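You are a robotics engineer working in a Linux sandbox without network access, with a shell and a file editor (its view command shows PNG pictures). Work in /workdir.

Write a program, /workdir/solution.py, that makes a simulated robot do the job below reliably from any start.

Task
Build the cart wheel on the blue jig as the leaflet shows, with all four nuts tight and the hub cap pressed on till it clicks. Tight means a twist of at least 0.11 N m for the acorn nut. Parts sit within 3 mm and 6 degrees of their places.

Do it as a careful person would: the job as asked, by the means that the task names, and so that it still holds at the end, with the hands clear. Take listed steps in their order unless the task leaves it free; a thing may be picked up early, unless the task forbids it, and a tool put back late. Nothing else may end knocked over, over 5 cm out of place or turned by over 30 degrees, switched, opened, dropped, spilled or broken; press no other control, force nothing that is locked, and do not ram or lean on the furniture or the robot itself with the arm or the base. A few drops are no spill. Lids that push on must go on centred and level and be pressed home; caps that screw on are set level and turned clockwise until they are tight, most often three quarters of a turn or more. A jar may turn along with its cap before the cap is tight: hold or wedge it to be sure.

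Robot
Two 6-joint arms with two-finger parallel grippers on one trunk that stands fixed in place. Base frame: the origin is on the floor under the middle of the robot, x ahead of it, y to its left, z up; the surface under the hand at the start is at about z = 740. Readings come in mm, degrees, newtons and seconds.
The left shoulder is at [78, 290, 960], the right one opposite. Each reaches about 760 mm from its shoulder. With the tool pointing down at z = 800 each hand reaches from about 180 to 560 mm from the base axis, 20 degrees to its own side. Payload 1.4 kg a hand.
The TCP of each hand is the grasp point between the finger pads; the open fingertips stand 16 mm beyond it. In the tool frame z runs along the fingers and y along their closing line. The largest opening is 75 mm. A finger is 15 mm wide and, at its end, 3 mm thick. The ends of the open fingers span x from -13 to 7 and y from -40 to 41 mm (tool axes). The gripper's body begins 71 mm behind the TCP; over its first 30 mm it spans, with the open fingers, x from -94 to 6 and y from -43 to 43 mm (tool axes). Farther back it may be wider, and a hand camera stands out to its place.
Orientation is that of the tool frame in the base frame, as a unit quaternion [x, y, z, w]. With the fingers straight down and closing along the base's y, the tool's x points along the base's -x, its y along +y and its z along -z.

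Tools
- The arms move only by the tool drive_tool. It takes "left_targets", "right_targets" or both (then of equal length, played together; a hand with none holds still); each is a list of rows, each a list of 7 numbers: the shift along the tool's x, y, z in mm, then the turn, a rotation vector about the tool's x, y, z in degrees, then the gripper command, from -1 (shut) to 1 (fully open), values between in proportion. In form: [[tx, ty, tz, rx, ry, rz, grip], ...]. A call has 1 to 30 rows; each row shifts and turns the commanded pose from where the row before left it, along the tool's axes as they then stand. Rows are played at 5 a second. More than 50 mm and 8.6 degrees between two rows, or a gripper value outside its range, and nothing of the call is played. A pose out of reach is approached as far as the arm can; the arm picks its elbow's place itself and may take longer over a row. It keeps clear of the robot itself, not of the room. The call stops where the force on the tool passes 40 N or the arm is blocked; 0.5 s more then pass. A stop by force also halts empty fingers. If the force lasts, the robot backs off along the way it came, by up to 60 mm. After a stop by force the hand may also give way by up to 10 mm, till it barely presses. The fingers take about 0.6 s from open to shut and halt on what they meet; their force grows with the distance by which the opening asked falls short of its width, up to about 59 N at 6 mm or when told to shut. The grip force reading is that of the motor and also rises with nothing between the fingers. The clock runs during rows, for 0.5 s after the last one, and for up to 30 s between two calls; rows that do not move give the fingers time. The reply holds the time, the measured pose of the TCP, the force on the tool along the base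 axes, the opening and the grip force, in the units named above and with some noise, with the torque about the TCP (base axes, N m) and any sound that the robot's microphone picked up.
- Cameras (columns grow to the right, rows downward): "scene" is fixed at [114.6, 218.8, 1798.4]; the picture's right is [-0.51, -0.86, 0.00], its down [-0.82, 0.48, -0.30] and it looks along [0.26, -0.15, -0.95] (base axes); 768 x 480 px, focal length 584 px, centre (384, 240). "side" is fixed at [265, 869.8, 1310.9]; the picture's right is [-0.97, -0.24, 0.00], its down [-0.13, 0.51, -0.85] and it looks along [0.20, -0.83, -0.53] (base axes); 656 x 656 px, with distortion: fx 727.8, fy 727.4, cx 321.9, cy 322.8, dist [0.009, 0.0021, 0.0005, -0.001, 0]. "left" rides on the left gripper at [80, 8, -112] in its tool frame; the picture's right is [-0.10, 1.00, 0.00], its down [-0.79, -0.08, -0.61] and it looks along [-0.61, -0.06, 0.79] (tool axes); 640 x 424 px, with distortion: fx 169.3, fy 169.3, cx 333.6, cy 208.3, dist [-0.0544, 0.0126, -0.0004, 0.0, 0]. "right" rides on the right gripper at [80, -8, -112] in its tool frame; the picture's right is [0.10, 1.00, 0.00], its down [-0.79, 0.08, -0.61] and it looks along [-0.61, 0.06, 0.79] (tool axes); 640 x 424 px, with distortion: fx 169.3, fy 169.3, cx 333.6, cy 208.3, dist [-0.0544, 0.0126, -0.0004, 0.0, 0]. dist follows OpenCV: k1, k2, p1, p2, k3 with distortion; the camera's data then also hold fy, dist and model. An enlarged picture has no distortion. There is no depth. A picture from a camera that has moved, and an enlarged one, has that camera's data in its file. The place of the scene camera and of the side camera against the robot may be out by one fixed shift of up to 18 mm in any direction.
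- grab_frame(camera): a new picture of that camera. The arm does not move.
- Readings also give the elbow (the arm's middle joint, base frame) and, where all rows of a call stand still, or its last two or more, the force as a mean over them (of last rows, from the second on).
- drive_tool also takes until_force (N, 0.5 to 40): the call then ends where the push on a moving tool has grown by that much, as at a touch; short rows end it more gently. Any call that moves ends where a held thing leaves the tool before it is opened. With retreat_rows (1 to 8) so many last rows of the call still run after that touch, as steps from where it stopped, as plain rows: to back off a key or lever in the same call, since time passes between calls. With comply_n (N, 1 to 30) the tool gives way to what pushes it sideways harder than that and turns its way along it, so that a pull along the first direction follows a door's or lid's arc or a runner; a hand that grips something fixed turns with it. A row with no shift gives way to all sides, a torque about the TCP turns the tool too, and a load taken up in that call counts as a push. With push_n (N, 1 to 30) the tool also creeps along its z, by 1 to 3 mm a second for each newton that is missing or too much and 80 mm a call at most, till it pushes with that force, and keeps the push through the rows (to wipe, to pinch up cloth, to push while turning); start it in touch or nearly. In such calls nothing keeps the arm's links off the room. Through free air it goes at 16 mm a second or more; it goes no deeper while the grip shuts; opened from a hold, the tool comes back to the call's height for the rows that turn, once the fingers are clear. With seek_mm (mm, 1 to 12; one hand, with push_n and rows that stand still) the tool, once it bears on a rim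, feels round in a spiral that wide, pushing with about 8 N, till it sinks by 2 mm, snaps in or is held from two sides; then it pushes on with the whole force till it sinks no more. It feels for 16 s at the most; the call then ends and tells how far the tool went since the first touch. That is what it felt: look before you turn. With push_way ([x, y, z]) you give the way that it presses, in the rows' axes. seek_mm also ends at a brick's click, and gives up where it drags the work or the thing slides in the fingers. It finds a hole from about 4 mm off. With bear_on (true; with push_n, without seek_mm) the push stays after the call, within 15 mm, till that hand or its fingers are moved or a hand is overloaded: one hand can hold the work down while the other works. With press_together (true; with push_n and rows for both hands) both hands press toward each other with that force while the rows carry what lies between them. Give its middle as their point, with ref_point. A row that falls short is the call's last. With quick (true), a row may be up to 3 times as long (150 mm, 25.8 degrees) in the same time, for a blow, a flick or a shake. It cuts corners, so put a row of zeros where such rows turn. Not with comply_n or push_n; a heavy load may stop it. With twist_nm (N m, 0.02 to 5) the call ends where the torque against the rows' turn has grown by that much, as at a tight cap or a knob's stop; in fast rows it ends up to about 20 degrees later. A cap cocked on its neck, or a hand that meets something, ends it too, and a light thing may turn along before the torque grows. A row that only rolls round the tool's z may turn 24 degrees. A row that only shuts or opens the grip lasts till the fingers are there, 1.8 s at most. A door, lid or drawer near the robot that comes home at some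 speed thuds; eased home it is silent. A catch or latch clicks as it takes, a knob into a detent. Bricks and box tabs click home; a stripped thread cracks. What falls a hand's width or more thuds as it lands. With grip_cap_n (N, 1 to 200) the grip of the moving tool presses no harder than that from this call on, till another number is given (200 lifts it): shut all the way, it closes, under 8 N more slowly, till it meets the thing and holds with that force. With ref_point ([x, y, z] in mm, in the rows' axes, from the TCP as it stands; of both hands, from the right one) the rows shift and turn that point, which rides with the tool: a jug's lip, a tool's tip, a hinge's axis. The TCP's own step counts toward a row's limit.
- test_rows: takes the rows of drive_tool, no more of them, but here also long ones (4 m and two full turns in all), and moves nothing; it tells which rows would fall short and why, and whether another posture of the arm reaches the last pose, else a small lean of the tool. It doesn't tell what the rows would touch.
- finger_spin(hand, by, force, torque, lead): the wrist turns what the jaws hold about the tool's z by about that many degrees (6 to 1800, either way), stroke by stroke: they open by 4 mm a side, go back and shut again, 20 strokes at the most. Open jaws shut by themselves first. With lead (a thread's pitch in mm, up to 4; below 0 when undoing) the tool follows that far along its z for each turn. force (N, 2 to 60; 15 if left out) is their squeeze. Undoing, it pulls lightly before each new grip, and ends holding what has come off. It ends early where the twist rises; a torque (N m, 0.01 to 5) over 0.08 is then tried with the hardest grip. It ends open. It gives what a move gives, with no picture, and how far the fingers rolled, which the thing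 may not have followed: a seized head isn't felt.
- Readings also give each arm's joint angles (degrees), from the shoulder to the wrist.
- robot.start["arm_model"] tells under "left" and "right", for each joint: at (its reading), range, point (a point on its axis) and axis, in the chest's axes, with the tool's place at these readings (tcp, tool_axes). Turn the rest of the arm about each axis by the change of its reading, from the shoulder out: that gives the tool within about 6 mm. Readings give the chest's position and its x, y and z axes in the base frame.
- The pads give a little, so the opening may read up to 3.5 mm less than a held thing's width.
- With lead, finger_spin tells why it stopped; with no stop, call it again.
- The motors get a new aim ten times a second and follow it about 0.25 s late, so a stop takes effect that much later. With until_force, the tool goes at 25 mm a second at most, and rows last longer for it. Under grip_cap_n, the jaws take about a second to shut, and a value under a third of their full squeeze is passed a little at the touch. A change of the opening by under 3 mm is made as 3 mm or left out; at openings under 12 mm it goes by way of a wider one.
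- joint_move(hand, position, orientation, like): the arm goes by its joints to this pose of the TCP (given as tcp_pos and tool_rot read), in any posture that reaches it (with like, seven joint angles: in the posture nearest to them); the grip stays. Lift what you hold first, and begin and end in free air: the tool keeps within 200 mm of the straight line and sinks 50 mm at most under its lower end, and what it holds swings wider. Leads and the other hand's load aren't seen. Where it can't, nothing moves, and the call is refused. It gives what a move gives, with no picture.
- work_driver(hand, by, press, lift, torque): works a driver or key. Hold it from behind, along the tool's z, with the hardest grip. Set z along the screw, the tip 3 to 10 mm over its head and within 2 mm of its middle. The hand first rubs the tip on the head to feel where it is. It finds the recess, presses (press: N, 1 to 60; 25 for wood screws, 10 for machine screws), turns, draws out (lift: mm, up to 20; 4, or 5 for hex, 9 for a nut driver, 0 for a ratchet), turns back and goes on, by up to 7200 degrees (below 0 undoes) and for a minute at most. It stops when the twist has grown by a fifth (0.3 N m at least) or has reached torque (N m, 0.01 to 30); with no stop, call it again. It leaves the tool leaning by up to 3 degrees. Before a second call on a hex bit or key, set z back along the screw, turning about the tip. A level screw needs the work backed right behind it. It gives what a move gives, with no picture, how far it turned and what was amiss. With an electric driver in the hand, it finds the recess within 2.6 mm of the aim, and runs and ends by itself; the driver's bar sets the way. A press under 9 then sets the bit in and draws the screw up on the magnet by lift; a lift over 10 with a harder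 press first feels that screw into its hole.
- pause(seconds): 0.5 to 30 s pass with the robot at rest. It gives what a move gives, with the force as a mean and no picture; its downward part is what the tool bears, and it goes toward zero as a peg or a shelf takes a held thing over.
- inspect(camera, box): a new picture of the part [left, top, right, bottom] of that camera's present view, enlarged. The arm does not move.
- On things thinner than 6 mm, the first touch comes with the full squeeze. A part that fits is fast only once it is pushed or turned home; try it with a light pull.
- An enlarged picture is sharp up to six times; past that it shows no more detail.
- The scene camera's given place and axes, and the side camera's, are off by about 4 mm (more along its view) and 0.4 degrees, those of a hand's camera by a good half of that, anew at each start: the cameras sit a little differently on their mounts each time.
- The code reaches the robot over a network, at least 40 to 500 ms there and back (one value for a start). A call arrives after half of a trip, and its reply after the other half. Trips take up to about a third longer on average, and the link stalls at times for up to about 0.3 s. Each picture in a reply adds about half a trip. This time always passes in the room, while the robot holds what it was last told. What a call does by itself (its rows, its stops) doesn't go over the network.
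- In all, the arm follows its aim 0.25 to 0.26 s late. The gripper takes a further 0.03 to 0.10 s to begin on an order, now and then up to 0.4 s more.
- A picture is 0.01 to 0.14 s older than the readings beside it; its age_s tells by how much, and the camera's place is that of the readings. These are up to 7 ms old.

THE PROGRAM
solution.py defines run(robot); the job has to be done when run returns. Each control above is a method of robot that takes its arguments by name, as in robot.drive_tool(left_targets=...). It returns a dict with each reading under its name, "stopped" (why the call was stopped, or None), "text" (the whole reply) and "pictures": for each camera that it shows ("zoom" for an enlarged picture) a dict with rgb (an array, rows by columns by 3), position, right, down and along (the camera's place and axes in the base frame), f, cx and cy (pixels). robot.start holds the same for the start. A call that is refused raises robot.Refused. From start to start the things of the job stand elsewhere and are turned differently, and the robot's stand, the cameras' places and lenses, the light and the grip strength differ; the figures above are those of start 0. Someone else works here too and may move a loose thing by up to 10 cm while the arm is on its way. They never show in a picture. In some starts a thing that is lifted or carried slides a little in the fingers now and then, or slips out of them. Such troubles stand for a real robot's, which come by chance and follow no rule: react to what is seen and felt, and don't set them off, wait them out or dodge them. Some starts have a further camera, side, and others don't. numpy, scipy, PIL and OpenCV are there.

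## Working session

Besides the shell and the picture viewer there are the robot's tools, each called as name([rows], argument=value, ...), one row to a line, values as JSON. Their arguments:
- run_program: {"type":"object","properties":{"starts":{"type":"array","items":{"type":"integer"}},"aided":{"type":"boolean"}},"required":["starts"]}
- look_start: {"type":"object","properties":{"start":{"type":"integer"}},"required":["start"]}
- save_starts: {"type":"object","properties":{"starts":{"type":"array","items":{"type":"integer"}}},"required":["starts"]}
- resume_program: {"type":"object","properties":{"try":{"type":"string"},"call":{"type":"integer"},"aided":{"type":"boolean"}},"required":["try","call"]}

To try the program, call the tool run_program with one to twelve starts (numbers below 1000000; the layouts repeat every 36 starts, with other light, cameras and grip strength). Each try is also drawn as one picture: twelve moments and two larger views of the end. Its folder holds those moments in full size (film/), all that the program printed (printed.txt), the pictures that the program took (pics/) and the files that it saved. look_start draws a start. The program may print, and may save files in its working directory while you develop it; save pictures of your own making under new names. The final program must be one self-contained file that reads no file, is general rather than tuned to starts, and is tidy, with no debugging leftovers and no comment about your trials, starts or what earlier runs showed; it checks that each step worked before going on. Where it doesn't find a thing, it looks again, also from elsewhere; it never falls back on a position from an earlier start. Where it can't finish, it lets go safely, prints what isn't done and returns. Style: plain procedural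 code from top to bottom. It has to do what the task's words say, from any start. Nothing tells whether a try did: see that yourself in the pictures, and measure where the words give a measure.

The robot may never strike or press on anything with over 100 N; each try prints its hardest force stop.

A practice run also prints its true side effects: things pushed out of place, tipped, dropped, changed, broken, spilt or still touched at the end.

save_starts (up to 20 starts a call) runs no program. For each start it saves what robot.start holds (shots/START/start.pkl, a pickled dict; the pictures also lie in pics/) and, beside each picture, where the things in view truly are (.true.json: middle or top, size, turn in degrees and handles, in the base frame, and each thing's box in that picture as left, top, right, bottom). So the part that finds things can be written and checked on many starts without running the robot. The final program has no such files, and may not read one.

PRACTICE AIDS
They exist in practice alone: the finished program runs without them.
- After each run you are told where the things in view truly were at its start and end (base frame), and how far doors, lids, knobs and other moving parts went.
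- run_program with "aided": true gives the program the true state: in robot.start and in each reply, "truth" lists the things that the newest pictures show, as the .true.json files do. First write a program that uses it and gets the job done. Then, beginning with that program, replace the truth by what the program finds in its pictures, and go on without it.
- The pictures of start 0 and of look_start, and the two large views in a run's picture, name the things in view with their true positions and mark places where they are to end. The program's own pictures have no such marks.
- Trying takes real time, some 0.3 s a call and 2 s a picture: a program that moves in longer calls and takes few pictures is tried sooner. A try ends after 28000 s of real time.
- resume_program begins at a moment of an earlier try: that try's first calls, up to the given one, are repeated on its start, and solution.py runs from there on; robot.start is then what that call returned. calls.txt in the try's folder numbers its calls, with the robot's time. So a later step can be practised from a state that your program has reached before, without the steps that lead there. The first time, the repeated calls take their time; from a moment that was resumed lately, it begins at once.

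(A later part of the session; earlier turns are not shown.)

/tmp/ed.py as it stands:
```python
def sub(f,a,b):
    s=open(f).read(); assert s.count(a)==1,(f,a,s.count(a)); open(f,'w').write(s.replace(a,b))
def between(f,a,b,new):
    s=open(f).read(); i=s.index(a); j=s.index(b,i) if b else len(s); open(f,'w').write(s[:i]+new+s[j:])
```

run_program(starts=[33,34,69,70,1041,1042,1028,1032,1035,1038,1040,1043])

```text
start 33: the program ran to its end; ended at 2240 s after 1563 calls; force stops 0; side effects: none; picture: runs/061_start33/film.png
truly, at the start (base frame, mm): red rim half middle [400.0, -210.0, 766.0], turned -73.0 degrees; white rim half middle [663.0, -220.0, 748.0], turned -98.0 degrees; ribbed cart tire middle [459.0, 257.0, 761.0], turned -100.0 degrees; flanged bearing middle [417.0, 484.0, 746.0], turned -89.0 degrees; flanged bearing middle [411.0, 432.0, 746.0], turned 4.0 degrees; brass spacer middle [571.0, 475.0, 754.0], turned -112.0 degrees; orange dust seal middle [430.0, -399.0, 744.0], turned -89.0 degrees; rim bolt middle [416.0, 34.0, 751.0], turned -74.0 degrees; yellow zinc washer middle [710.0, 225.0, 758.0], turned -115.0 degrees; rim bolt middle [338.0, 104.0, 751.0], turned -97.0 degrees; yellow zinc washer middle [692.0, 186.0, 758.0], turned -115.0 degrees; rim bolt middle [481.0, -89.0, 751.0], turned -117.0 degrees; yellow zinc washer middle [675.0, 148.0, 758.0], turned -115.0 degrees; rim bolt middle [377.0, -56.0, 751.0], turned -89.0 degrees; yellow zinc washer middle [657.0, 110.0, 758.0], turned -115.0 degrees; acorn nut middle [426.0, -327.0, 751.0], turned -31.0 degrees
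truly, at the end (base frame, mm): red rim half middle [510.0, 25.0, 778.0], turned -91.0 degrees; white rim half middle [511.0, 25.0, 793.0], turned -90.0 degrees; ribbed cart tire middle [510.0, 25.0, 776.0], turned -103.0 degrees; flanged bearing middle [510.0, 25.0, 760.0], turned -166.0 degrees; flanged bearing middle [510.0, 25.0, 801.0], turned -59.0 degrees; brass spacer middle [510.0, 25.0, 780.0], turned -166.0 degrees; orange dust seal middle [511.0, 25.0, 812.0], turned -42.0 degrees; rim bolt middle [482.0, -3.0, 788.0], turned -98.0 degrees; yellow zinc washer middle [481.0, 54.0, 789.0], turned 160.0 degrees; rim bolt middle [538.0, -3.0, 788.0], turned -97.0 degrees; yellow zinc washer middle [482.0, -3.0, 789.0], turned -126.0 degrees; rim bolt middle [482.0, 53.0, 788.0], turned -98.0 degrees; yellow zinc washer middle [538.0, -4.0, 789.0], turned 142.0 degrees; rim bolt middle [538.0, 53.0, 788.0], turned -90.0 degrees; yellow zinc washer middle [538.0, 53.0, 789.0], turned -88.0 degrees; acorn nut middle [538.0, -3.0, 802.0], turned 64.0 degrees

start 34: the program ran to its end; ended at 2435 s after 1696 calls; force stops 1, the hardest at 40 N; side effects: none; picture: runs/061_start34/film.png
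truly, at the start (base frame, mm): red rim half middle [420.0, -176.0, 766.0], turned -79.0 degrees; white rim half middle [590.0, -210.0, 748.0], turned -90.0 degrees; ribbed cart tire middle [458.0, 270.0, 761.0], turned -100.0 degrees; flanged bearing middle [356.0, 452.0, 746.0], turned -63.0 degrees; flanged bearing middle [495.0, 468.0, 746.0], turned -17.0 degrees; brass spacer middle [630.0, 400.0, 754.0], turned -100.0 degrees; orange dust seal middle [472.0, -308.0, 744.0], turned -86.0 degrees; rim bolt middle [428.0, 121.0, 751.0], turned -81.0 degrees; yellow zinc washer middle [652.0, 314.0, 758.0], turned -87.0 degrees; rim bolt middle [404.0, 62.0, 751.0], turned -86.0 degrees; yellow zinc washer middle [655.0, 272.0, 758.0], turned -87.0 degrees; rim bolt middle [418.0, -50.0, 751.0], turned -113.0 degrees; yellow zinc washer middle [657.0, 230.0, 758.0], turned -87.0 degrees; rim bolt middle [334.0, 1.0, 751.0], turned -124.0 degrees; yellow zinc washer middle [660.0, 188.0, 758.0], turned -87.0 degrees; acorn nut middle [406.0, -302.0, 751.0], turned -23.0 degrees
truly, at the end (base frame, mm): red rim half middle [510.0, 25.0, 778.0], turned -91.0 degrees; white rim half middle [510.0, 25.0, 793.0], turned -89.0 degrees; ribbed cart tire middle [510.0, 25.0, 776.0], turned -92.0 degrees; flanged bearing middle [510.0, 25.0, 760.0], turned -136.0 degrees; flanged bearing middle [510.0, 25.0, 801.0], turned -70.0 degrees; brass spacer middle [510.0, 25.0, 780.0], turned -145.0 degrees; orange dust seal middle [510.0, 25.0, 811.0], turned -40.0 degrees; rim bolt middle [482.0, 53.0, 788.0], turned -38.0 degrees; yellow zinc washer middle [538.0, -4.0, 789.0], turned -63.0 degrees; rim bolt middle [538.0, 53.0, 788.0], turned -97.0 degrees; yellow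 zinc washer middle [538.0, 53.0, 789.0], turned -31.0 degrees; rim bolt middle [482.0, -3.0, 788.0], turned -98.0 degrees; yellow zinc washer middle [482.0, 53.0, 789.0], turned -53.0 degrees; rim bolt middle [538.0, -3.0, 788.0], turned -157.0 degrees; yellow zinc washer middle [481.0, -3.0, 789.0], turned -166.0 degrees; acorn nut middle [538.0, -3.0, 802.0], turned 86.0 degrees

start 69: the program ran to its end; ended at 1844 s after 1276 calls; force stops 0; side effects: none; picture: runs/061_start69/film.png
truly, at the start (base frame, mm): red rim half middle [400.0, -210.0, 766.0], turned -73.0 degrees; white rim half middle [663.0, -220.0, 748.0], turned -98.0 degrees; ribbed cart tire middle [459.0, 257.0, 761.0], turned -100.0 degrees; flanged bearing middle [417.0, 484.0, 746.0], turned -89.0 degrees; flanged bearing middle [411.0, 432.0, 746.0], turned 4.0 degrees; brass spacer middle [571.0, 475.0, 754.0], turned -112.0 degrees; orange dust seal middle [430.0, -399.0, 744.0], turned -89.0 degrees; rim bolt middle [416.0, 34.0, 751.0], turned -74.0 degrees; yellow zinc washer middle [710.0, 225.0, 758.0], turned -115.0 degrees; rim bolt middle [338.0, 104.0, 751.0], turned -97.0 degrees; yellow zinc washer middle [692.0, 186.0, 758.0], turned -115.0 degrees; rim bolt middle [481.0, -89.0, 751.0], turned -117.0 degrees; yellow zinc washer middle [675.0, 148.0, 758.0], turned -115.0 degrees; rim bolt middle [377.0, -56.0, 751.0], turned -89.0 degrees; yellow zinc washer middle [657.0, 110.0, 758.0], turned -115.0 degrees; acorn nut middle [426.0, -327.0, 751.0], turned -31.0 degrees
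truly, at the end (base frame, mm): red rim half middle [510.0, 25.0, 778.0], turned -90.0 degrees; white rim half middle [511.0, 25.0, 793.0], turned -90.0 degrees; ribbed cart tire middle [510.0, 25.0, 776.0], turned -103.0 degrees; flanged bearing middle [510.0, 25.0, 760.0], turned -170.0 degrees; flanged bearing middle [510.0, 25.0, 801.0], turned -48.0 degrees; brass spacer middle [510.0, 25.0, 780.0], turned -167.0 degrees; orange dust seal middle [430.0, -399.0, 744.0], turned -89.0 degrees; rim bolt middle [481.0, -3.0, 788.0], turned -90.0 degrees; yellow zinc washer middle [481.0, 54.0, 789.0], turned 171.0 degrees; rim bolt middle [538.0, -3.0, 788.0], turned -95.0 degrees; yellow zinc washer middle [537.0, -3.0, 789.0], turned -174.0 degrees; rim bolt middle [481.0, 53.0, 788.0], turned -90.0 degrees; yellow zinc washer middle [538.0, 54.0, 789.0], turned -160.0 degrees; rim bolt middle [538.0, 53.0, 788.0], turned -90.0 degrees; yellow zinc washer middle [481.0, -3.0, 789.0], turned -66.0 degrees; acorn nut middle [538.0, -3.0, 802.0], turned 74.0 degrees
TROUBLE 15 Trouble('no hand can take the fallen nut')

start 70: the program ran to its end; ended at 1785 s after 1350 calls; force stops 0; side effects: none; picture: runs/061_start70/film.png
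truly, at the start (base frame, mm): red rim half middle [420.0, -176.0, 766.0], turned -79.0 degrees; white rim half middle [590.0, -210.0, 748.0], turned -90.0 degrees; ribbed cart tire middle [458.0, 270.0, 761.0], turned -100.0 degrees; flanged bearing middle [356.0, 452.0, 746.0], turned -63.0 degrees; flanged bearing middle [495.0, 468.0, 746.0], turned -17.0 degrees; brass spacer middle [630.0, 400.0, 754.0], turned -100.0 degrees; orange dust seal middle [472.0, -308.0, 744.0], turned -86.0 degrees; rim bolt middle [428.0, 121.0, 751.0], turned -81.0 degrees; yellow zinc washer middle [652.0, 314.0, 758.0], turned -87.0 degrees; rim bolt middle [404.0, 62.0, 751.0], turned -86.0 degrees; yellow zinc washer middle [655.0, 272.0, 758.0], turned -87.0 degrees; rim bolt middle [418.0, -50.0, 751.0], turned -113.0 degrees; yellow zinc washer middle [657.0, 230.0, 758.0], turned -87.0 degrees; rim bolt middle [334.0, 1.0, 751.0], turned -124.0 degrees; yellow zinc washer middle [660.0, 188.0, 758.0], turned -87.0 degrees; acorn nut middle [406.0, -302.0, 751.0], turned -23.0 degrees
truly, at the end (base frame, mm): red rim half middle [510.0, 26.0, 778.0], turned -90.0 degrees; white rim half middle [511.0, 26.0, 793.0], turned -90.0 degrees; ribbed cart tire middle [510.0, 26.0, 776.0], turned -93.0 degrees; flanged bearing middle [510.0, 25.0, 760.0], turned -140.0 degrees; flanged bearing middle [510.0, 25.0, 801.0], turned -68.0 degrees; brass spacer middle [510.0, 25.0, 780.0], turned -145.0 degrees; orange dust seal middle [472.0, -308.0, 744.0], turned -86.0 degrees; rim bolt middle [482.0, 54.0, 788.0], turned -30.0 degrees; yellow zinc washer middle [539.0, -2.0, 789.0], turned -68.0 degrees; rim bolt middle [538.0, 54.0, 788.0], turned -90.0 degrees; yellow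 zinc washer middle [553.0, 53.0, 789.0], turned 66.0 degrees; rim bolt middle [482.0, -3.0, 788.0], turned -90.0 degrees; yellow zinc washer middle [483.0, -3.0, 789.0], turned -39.0 degrees; rim bolt middle [539.0, -3.0, 788.0], turned -150.0 degrees; yellow zinc washer middle [538.0, 54.0, 791.0], turned -72.0 degrees; acorn nut middle [406.0, -302.0, 751.0], turned -23.0 degrees
the lower bearing has slipped out of the fingers
the washer has slipped out of the fingers
TROUBLE 13 Abort()

start 1041: the program ran to its end; ended at 2919 s after 1717 calls; force stops 0; side effects: none; picture: runs/061_start1041/film.png
truly, at the start (base frame, mm): red rim half middle [400.0, -210.0, 766.0], turned -73.0 degrees; white rim half middle [663.0, -220.0, 748.0], turned -98.0 degrees; ribbed cart tire middle [459.0, 257.0, 761.0], turned -100.0 degrees; flanged bearing middle [417.0, 484.0, 746.0], turned -89.0 degrees; flanged bearing middle [411.0, 432.0, 746.0], turned 4.0 degrees; brass spacer middle [571.0, 475.0, 754.0], turned -112.0 degrees; orange dust seal middle [430.0, -399.0, 744.0], turned -89.0 degrees; rim bolt middle [416.0, 34.0, 751.0], turned -74.0 degrees; yellow zinc washer middle [710.0, 225.0, 758.0], turned -115.0 degrees; rim bolt middle [338.0, 104.0, 751.0], turned -97.0 degrees; yellow zinc washer middle [692.0, 186.0, 758.0], turned -115.0 degrees; rim bolt middle [481.0, -89.0, 751.0], turned -117.0 degrees; yellow zinc washer middle [675.0, 148.0, 758.0], turned -115.0 degrees; rim bolt middle [377.0, -56.0, 751.0], turned -89.0 degrees; yellow zinc washer middle [657.0, 110.0, 758.0], turned -115.0 degrees; acorn nut middle [426.0, -327.0, 751.0], turned -31.0 degrees
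truly, at the end (base frame, mm): red rim half middle [510.0, 25.0, 778.0], turned -90.0 degrees; white rim half middle [510.0, 25.0, 793.0], turned -90.0 degrees; ribbed cart tire middle [510.0, 26.0, 776.0], turned -104.0 degrees; flanged bearing middle [510.0, 25.0, 760.0], turned -164.0 degrees; flanged bearing middle [510.0, 25.0, 801.0], turned -47.0 degrees; brass spacer middle [510.0, 25.0, 780.0], turned -171.0 degrees; orange dust seal middle [511.0, 25.0, 811.0], turned -41.0 degrees; rim bolt middle [482.0, -3.0, 788.0], turned -98.0 degrees; yellow zinc washer middle [482.0, 53.0, 789.0], turned 168.0 degrees; rim bolt middle [538.0, -4.0, 788.0], turned -92.0 degrees; yellow zinc washer middle [538.0, 53.0, 789.0], turned -168.0 degrees; rim bolt middle [482.0, 53.0, 788.0], turned -98.0 degrees; yellow zinc washer middle [538.0, -3.0, 789.0], turned 176.0 degrees; rim bolt middle [538.0, 53.0, 788.0], turned -97.0 degrees; yellow zinc washer middle [482.0, -3.0, 789.0], turned -114.0 degrees; acorn nut middle [538.0, -4.0, 802.0], turned 76.0 degrees
the washer has slipped out of the fingers

start 1042: the program ran to its end; ended at 2563 s after 1588 calls; force stops 0; side effects: none; picture: runs/061_start1042/film.png
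truly, at the start (base frame, mm): red rim half middle [420.0, -176.0, 766.0], turned -79.0 degrees; white rim half middle [590.0, -210.0, 748.0], turned -90.0 degrees; ribbed cart tire middle [458.0, 270.0, 761.0], turned -100.0 degrees; flanged bearing middle [356.0, 452.0, 746.0], turned -63.0 degrees; flanged bearing middle [495.0, 468.0, 746.0], turned -17.0 degrees; brass spacer middle [630.0, 400.0, 754.0], turned -100.0 degrees; orange dust seal middle [472.0, -308.0, 744.0], turned -86.0 degrees; rim bolt middle [428.0, 121.0, 751.0], turned -81.0 degrees; yellow zinc washer middle [652.0, 314.0, 758.0], turned -87.0 degrees; rim bolt middle [404.0, 62.0, 751.0], turned -86.0 degrees; yellow zinc washer middle [655.0, 272.0, 758.0], turned -87.0 degrees; rim bolt middle [418.0, -50.0, 751.0], turned -113.0 degrees; yellow zinc washer middle [657.0, 230.0, 758.0], turned -87.0 degrees; rim bolt middle [334.0, 1.0, 751.0], turned -124.0 degrees; yellow zinc washer middle [660.0, 188.0, 758.0], turned -87.0 degrees; acorn nut middle [406.0, -302.0, 751.0], turned -23.0 degrees
truly, at the end (base frame, mm): red rim half middle [510.0, 25.0, 778.0], turned -91.0 degrees; white rim half middle [511.0, 25.0, 793.0], turned -89.0 degrees; ribbed cart tire middle [510.0, 25.0, 776.0], turned -104.0 degrees; flanged bearing middle [510.0, 25.0, 760.0], turned -139.0 degrees; flanged bearing middle [510.0, 25.0, 801.0], turned -72.0 degrees; brass spacer middle [510.0, 25.0, 780.0], turned -145.0 degrees; orange dust seal middle [510.0, 25.0, 812.0], turned -44.0 degrees; rim bolt middle [482.0, 53.0, 788.0], turned -31.0 degrees; yellow zinc washer middle [538.0, -4.0, 789.0], turned -69.0 degrees; rim bolt middle [538.0, 53.0, 788.0], turned -97.0 degrees; yellow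 zinc washer middle [538.0, 53.0, 789.0], turned 2.0 degrees; rim bolt middle [482.0, -3.0, 788.0], turned -98.0 degrees; yellow zinc washer middle [481.0, -3.0, 789.0], turned -38.0 degrees; rim bolt middle [538.0, -3.0, 788.0], turned -157.0 degrees; yellow zinc washer middle [482.0, 54.0, 789.0], turned -51.0 degrees; acorn nut middle [538.0, -3.0, 802.0], turned 68.0 degrees

start 1028: the program ran to its end; ended at 1328 s after 947 calls; force stops 0; side effects: none; picture: runs/061_start1028/film.png
truly, at the start (base frame, mm): red rim half middle [383.0, -204.0, 766.0], turned -86.0 degrees; white rim half middle [586.0, -218.0, 748.0], turned -86.0 degrees; ribbed cart tire middle [450.0, 279.0, 761.0], turned -88.0 degrees; flanged bearing middle [357.0, 463.0, 746.0], turned -104.0 degrees; flanged bearing middle [433.0, 423.0, 746.0], turned -18.0 degrees; brass spacer middle [613.0, 386.0, 754.0], turned -58.0 degrees; orange dust seal middle [387.0, -400.0, 744.0], turned -109.0 degrees; rim bolt middle [403.0, -12.0, 751.0], turned -106.0 degrees; yellow zinc washer middle [653.0, 254.0, 758.0], turned -110.0 degrees; rim bolt middle [389.0, 65.0, 751.0], turned -109.0 degrees; yellow zinc washer middle [639.0, 214.0, 758.0], turned -110.0 degrees; rim bolt middle [346.0, 74.0, 751.0], turned -72.0 degrees; yellow zinc washer middle [625.0, 175.0, 758.0], turned -110.0 degrees; rim bolt middle [436.0, -69.0, 751.0], turned -73.0 degrees; yellow zinc washer middle [611.0, 135.0, 758.0], turned -110.0 degrees; acorn nut middle [452.0, -315.0, 751.0], turned 25.0 degrees
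truly, at the end (base frame, mm): red rim half middle [510.0, 25.0, 778.0], turned -90.0 degrees; white rim half middle [510.0, 26.0, 793.0], turned -90.0 degrees; ribbed cart tire middle [509.0, 25.0, 776.0], turned -109.0 degrees; flanged bearing middle [510.0, 25.0, 760.0], turned -179.0 degrees; flanged bearing middle [510.0, 25.0, 801.0], turned -52.0 degrees; orange dust seal middle [387.0, -400.0, 744.0], turned -109.0 degrees; rim bolt middle [481.0, -3.0, 788.0], turned -90.0 degrees; yellow zinc washer middle [481.0, -2.0, 789.0], turned 171.0 degrees; rim bolt middle [538.0, 53.0, 788.0], turned -90.0 degrees; yellow zinc washer middle [537.0, 53.0, 789.0], turned -128.0 degrees; rim bolt middle [538.0, -4.0, 788.0], turned -91.0 degrees; yellow zinc washer middle [630.0, 167.0, 755.0], turned -152.0 degrees; rim bolt middle [481.0, 53.0, 788.0], turned -90.0 degrees; yellow zinc washer middle [538.0, -4.0, 789.0], turned -57.0 degrees; acorn nut middle [452.0, -315.0, 751.0], turned 25.0 degrees; acorn nut middle [447.0, -391.0, 751.0], turned -11.0 degrees
the washer has slipped out of the fingers
the washer has slipped out of the fingers
TROUBLE 13 Trouble('no washer was found')

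start 1032: the program ran to its end; ended at 2688 s after 1701 calls; force stops 0; side effects: none; picture: runs/061_start1032/film.png
truly, at the start (base frame, mm): red rim half middle [426.0, -166.0, 766.0], turned -88.0 degrees; white rim half middle [597.0, -190.0, 748.0], turned -97.0 degrees; ribbed cart tire middle [468.0, 265.0, 761.0], turned -85.0 degrees; flanged bearing middle [333.0, 433.0, 746.0], turned -78.0 degrees; flanged bearing middle [532.0, 415.0, 746.0], turned -8.0 degrees; brass spacer middle [607.0, 456.0, 754.0], turned -86.0 degrees; orange dust seal middle [373.0, -341.0, 744.0], turned -102.0 degrees; rim bolt middle [363.0, 124.0, 751.0], turned -109.0 degrees; yellow zinc washer middle [641.0, 235.0, 758.0], turned -100.0 degrees; rim bolt middle [336.0, 34.0, 751.0], turned -99.0 degrees; yellow zinc washer middle [634.0, 193.0, 758.0], turned -100.0 degrees; rim bolt middle [390.0, 1.0, 751.0], turned -103.0 degrees; yellow zinc washer middle [627.0, 152.0, 758.0], turned -100.0 degrees; rim bolt middle [318.0, -68.0, 751.0], turned -106.0 degrees; yellow zinc washer middle [620.0, 110.0, 758.0], turned -100.0 degrees; acorn nut middle [419.0, -342.0, 751.0], turned 1.0 degrees
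truly, at the end (base frame, mm): red rim half middle [510.0, 25.0, 778.0], turned -90.0 degrees; white rim half middle [510.0, 26.0, 793.0], turned -91.0 degrees; ribbed cart tire middle [510.0, 26.0, 776.0], turned -72.0 degrees; flanged bearing middle [510.0, 25.0, 760.0], turned -152.0 degrees; flanged bearing middle [510.0, 25.0, 801.0], turned -57.0 degrees; brass spacer middle [510.0, 25.0, 780.0], turned -134.0 degrees; orange dust seal middle [510.0, 25.0, 811.0], turned -61.0 degrees; rim bolt middle [482.0, -3.0, 788.0], turned -98.0 degrees; yellow zinc washer middle [482.0, 53.0, 789.0], turned -175.0 degrees; rim bolt middle [538.0, 53.0, 788.0], turned -87.0 degrees; yellow zinc washer middle [481.0, -3.0, 789.0], turned -13.0 degrees; rim bolt middle [482.0, 53.0, 788.0], turned -99.0 degrees; yellow zinc washer middle [538.0, 53.0, 789.0], turned 2.0 degrees; rim bolt middle [538.0, -4.0, 788.0], turned -92.0 degrees; yellow zinc washer middle [538.0, -4.0, 789.0], turned -64.0 degrees; acorn nut middle [538.0, 53.0, 802.0], turned 105.0 degrees
the tyre hangs askew in the fingers

start 1035: the program ran to its end; ended at 2294 s after 1577 calls; force stops 0; side effects: none; picture: runs/061_start1035/film.png
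truly, at the start (base frame, mm): red rim half middle [419.0, -229.0, 766.0], turned -99.0 degrees; white rim half middle [615.0, -227.0, 748.0], turned -92.0 degrees; ribbed cart tire middle [434.0, 260.0, 761.0], turned -81.0 degrees; flanged bearing middle [358.0, 420.0, 746.0], turned -114.0 degrees; flanged bearing middle [459.0, 420.0, 746.0], turned 15.0 degrees; brass spacer middle [549.0, 422.0, 754.0], turned -108.0 degrees; orange dust seal middle [464.0, -421.0, 744.0], turned -104.0 degrees; rim bolt middle [388.0, 113.0, 751.0], turned -108.0 degrees; yellow zinc washer middle [601.0, 292.0, 758.0], turned -72.0 degrees; rim bolt middle [418.0, -28.0, 751.0], turned -126.0 degrees; yellow zinc washer middle [614.0, 252.0, 758.0], turned -72.0 degrees; rim bolt middle [404.0, 13.0, 751.0], turned -101.0 degrees; yellow zinc washer middle [626.0, 212.0, 758.0], turned -72.0 degrees; rim bolt middle [406.0, -118.0, 751.0], turned -108.0 degrees; yellow zinc washer middle [639.0, 172.0, 758.0], turned -72.0 degrees; acorn nut middle [414.0, -366.0, 751.0], turned -5.0 degrees
truly, at the end (base frame, mm): red rim half middle [510.0, 25.0, 778.0], turned -91.0 degrees; white rim half middle [511.0, 25.0, 793.0], turned -89.0 degrees; ribbed cart tire middle [510.0, 26.0, 776.0], turned -82.0 degrees; flanged bearing middle [510.0, 25.0, 760.0], turned 178.0 degrees; flanged bearing middle [510.0, 25.0, 801.0], turned -35.0 degrees; brass spacer middle [510.0, 25.0, 780.0], turned -152.0 degrees; orange dust seal middle [510.0, 25.0, 812.0], turned -52.0 degrees; rim bolt middle [538.0, -3.0, 788.0], turned -157.0 degrees; yellow zinc washer middle [538.0, -4.0, 789.0], turned -63.0 degrees; rim bolt middle [482.0, 53.0, 788.0], turned -98.0 degrees; yellow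 zinc washer middle [538.0, 54.0, 789.0], turned -46.0 degrees; rim bolt middle [538.0, 53.0, 788.0], turned -96.0 degrees; yellow zinc washer middle [482.0, -4.0, 789.0], turned -1.0 degrees; rim bolt middle [482.0, -3.0, 788.0], turned -98.0 degrees; yellow zinc washer middle [482.0, 54.0, 789.0], turned -56.0 degrees; acorn nut middle [538.0, 53.0, 802.0], turned 124.0 degrees

start 1038: the program ran to its end; ended at 2665 s after 1474 calls; force stops 0; side effects: none; picture: runs/061_start1038/film.png
truly, at the start (base frame, mm): red rim half middle [400.0, -189.0, 766.0], turned -86.0 degrees; white rim half middle [620.0, -185.0, 748.0], turned -91.0 degrees; ribbed cart tire middle [432.0, 258.0, 761.0], turned -94.0 degrees; flanged bearing middle [380.0, 436.0, 746.0], turned -85.0 degrees; flanged bearing middle [481.0, 421.0, 746.0], turned -29.0 degrees; brass spacer middle [628.0, 453.0, 754.0], turned -54.0 degrees; orange dust seal middle [361.0, -319.0, 744.0], turned -78.0 degrees; rim bolt middle [347.0, 89.0, 751.0], turned -116.0 degrees; yellow zinc washer middle [598.0, 314.0, 758.0], turned -59.0 degrees; rim bolt middle [420.0, -76.0, 751.0], turned -99.0 degrees; yellow zinc washer middle [620.0, 278.0, 758.0], turned -59.0 degrees; rim bolt middle [418.0, -15.0, 751.0], turned -113.0 degrees; yellow zinc washer middle [641.0, 243.0, 758.0], turned -59.0 degrees; rim bolt middle [386.0, 66.0, 751.0], turned -117.0 degrees; yellow zinc washer middle [663.0, 207.0, 758.0], turned -59.0 degrees; acorn nut middle [494.0, -289.0, 751.0], turned 34.0 degrees
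truly, at the end (base frame, mm): red rim half middle [510.0, 25.0, 778.0], turned -90.0 degrees; white rim half middle [511.0, 25.0, 793.0], turned -89.0 degrees; ribbed cart tire middle [510.0, 26.0, 776.0], turned -101.0 degrees; flanged bearing middle [510.0, 25.0, 760.0], turned -155.0 degrees; flanged bearing middle [510.0, 25.0, 801.0], turned -75.0 degrees; brass spacer middle [510.0, 25.0, 780.0], turned -105.0 degrees; orange dust seal middle [510.0, 25.0, 811.0], turned -42.0 degrees; rim bolt middle [538.0, -3.0, 788.0], turned -95.0 degrees; yellow zinc washer middle [538.0, -4.0, 789.0], turned -74.0 degrees; rim bolt middle [482.0, 53.0, 788.0], turned -99.0 degrees; yellow zinc washer middle [538.0, 53.0, 789.0], turned -49.0 degrees; rim bolt middle [482.0, -3.0, 788.0], turned -98.0 degrees; yellow zinc washer middle [482.0, -3.0, 789.0], turned 8.0 degrees; rim bolt middle [538.0, 53.0, 788.0], turned -96.0 degrees; yellow zinc washer middle [482.0, 53.0, 789.0], turned -51.0 degrees; acorn nut middle [482.0, -3.0, 802.0], turned 151.0 degrees

start 1040: the program ran to its end; ended at 2126 s after 1452 calls; force stops 0; side effects: none; picture: runs/061_start1040/film.png
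truly, at the start (base frame, mm): 
truly, at the end (base frame, mm): red rim half middle [510.0, 25.0, 778.0], turned -91.0 degrees; white rim half middle [511.0, 25.0, 793.0], turned -89.0 degrees; ribbed cart tire middle [510.0, 25.0, 776.0], turned -46.0 degrees; flanged bearing middle [510.0, 25.0, 760.0], turned -145.0 degrees; flanged bearing middle [510.0, 25.0, 801.0], turned -53.0 degrees; brass spacer middle [510.0, 25.0, 780.0], turned -141.0 degrees; orange dust seal middle [510.0, 25.0, 811.0], turned -38.0 degrees; rim bolt middle [482.0, 53.0, 788.0], turned -98.0 degrees; yellow zinc washer middle [539.0, -4.0, 789.0], turned 122.0 degrees; rim bolt middle [538.0, -3.0, 788.0], turned -97.0 degrees; yellow zinc washer middle [538.0, 53.0, 789.0], turned 1.0 degrees; rim bolt middle [482.0, -3.0, 788.0], turned -98.0 degrees; yellow zinc washer middle [482.0, -3.0, 789.0], turned -12.0 degrees; rim bolt middle [538.0, 53.0, 788.0], turned -92.0 degrees; yellow zinc washer middle [481.0, 53.0, 789.0], turned -72.0 degrees; acorn nut middle [482.0, -3.0, 802.0], turned 149.0 degrees

start 1043: the program ran to its end; ended at 2265 s after 1561 calls; force stops 0; side effects: none; picture: runs/061_start1043/film.png
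truly, at the start (base frame, mm): red rim half middle [408.0, -180.0, 766.0], turned -87.0 degrees; white rim half middle [604.0, -162.0, 748.0], turned -91.0 degrees; ribbed cart tire middle [458.0, 263.0, 761.0], turned -78.0 degrees; flanged bearing middle [385.0, 454.0, 746.0], turned -102.0 degrees; flanged bearing middle [471.0, 428.0, 746.0], turned -14.0 degrees; brass spacer middle [583.0, 450.0, 754.0], turned -57.0 degrees; orange dust seal middle [348.0, -295.0, 744.0], turned -75.0 degrees; rim bolt middle [330.0, 91.0, 751.0], turned -70.0 degrees; yellow zinc washer middle [647.0, 246.0, 758.0], turned -92.0 degrees; rim bolt middle [436.0, -72.0, 751.0], turned -72.0 degrees; yellow zinc washer middle [646.0, 204.0, 758.0], turned -92.0 degrees; rim bolt middle [407.0, 114.0, 751.0], turned -96.0 degrees; yellow zinc washer middle [644.0, 162.0, 758.0], turned -92.0 degrees; rim bolt middle [412.0, 55.0, 751.0], turned -103.0 degrees; yellow zinc washer middle [643.0, 120.0, 758.0], turned -92.0 degrees; acorn nut middle [396.0, -299.0, 751.0], turned -25.0 degrees
truly, at the end (base frame, mm): red rim half middle [510.0, 25.0, 778.0], turned -92.0 degrees; white rim half middle [511.0, 25.0, 793.0], turned -89.0 degrees; ribbed cart tire middle [510.0, 25.0, 776.0], turned -142.0 degrees; flanged bearing middle [510.0, 25.0, 760.0], turned -172.0 degrees; flanged bearing middle [510.0, 25.0, 802.0], turned -64.0 degrees; brass spacer middle [510.0, 25.0, 780.0], turned -103.0 degrees; orange dust seal middle [510.0, 25.0, 812.0], turned -38.0 degrees; rim bolt middle [538.0, -3.0, 788.0], turned -97.0 degrees; yellow zinc washer middle [481.0, 54.0, 789.0], turned -51.0 degrees; rim bolt middle [482.0, 53.0, 788.0], turned -98.0 degrees; yellow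 zinc washer middle [481.0, -4.0, 789.0], turned -53.0 degrees; rim bolt middle [538.0, 53.0, 788.0], turned -93.0 degrees; yellow zinc washer middle [538.0, -4.0, 789.0], turned -71.0 degrees; rim bolt middle [482.0, -3.0, 788.0], turned -97.0 degrees; yellow zinc washer middle [537.0, 54.0, 789.0], turned -90.0 degrees; acorn nut middle [538.0, -3.0, 802.0], turned 62.0 degrees
```

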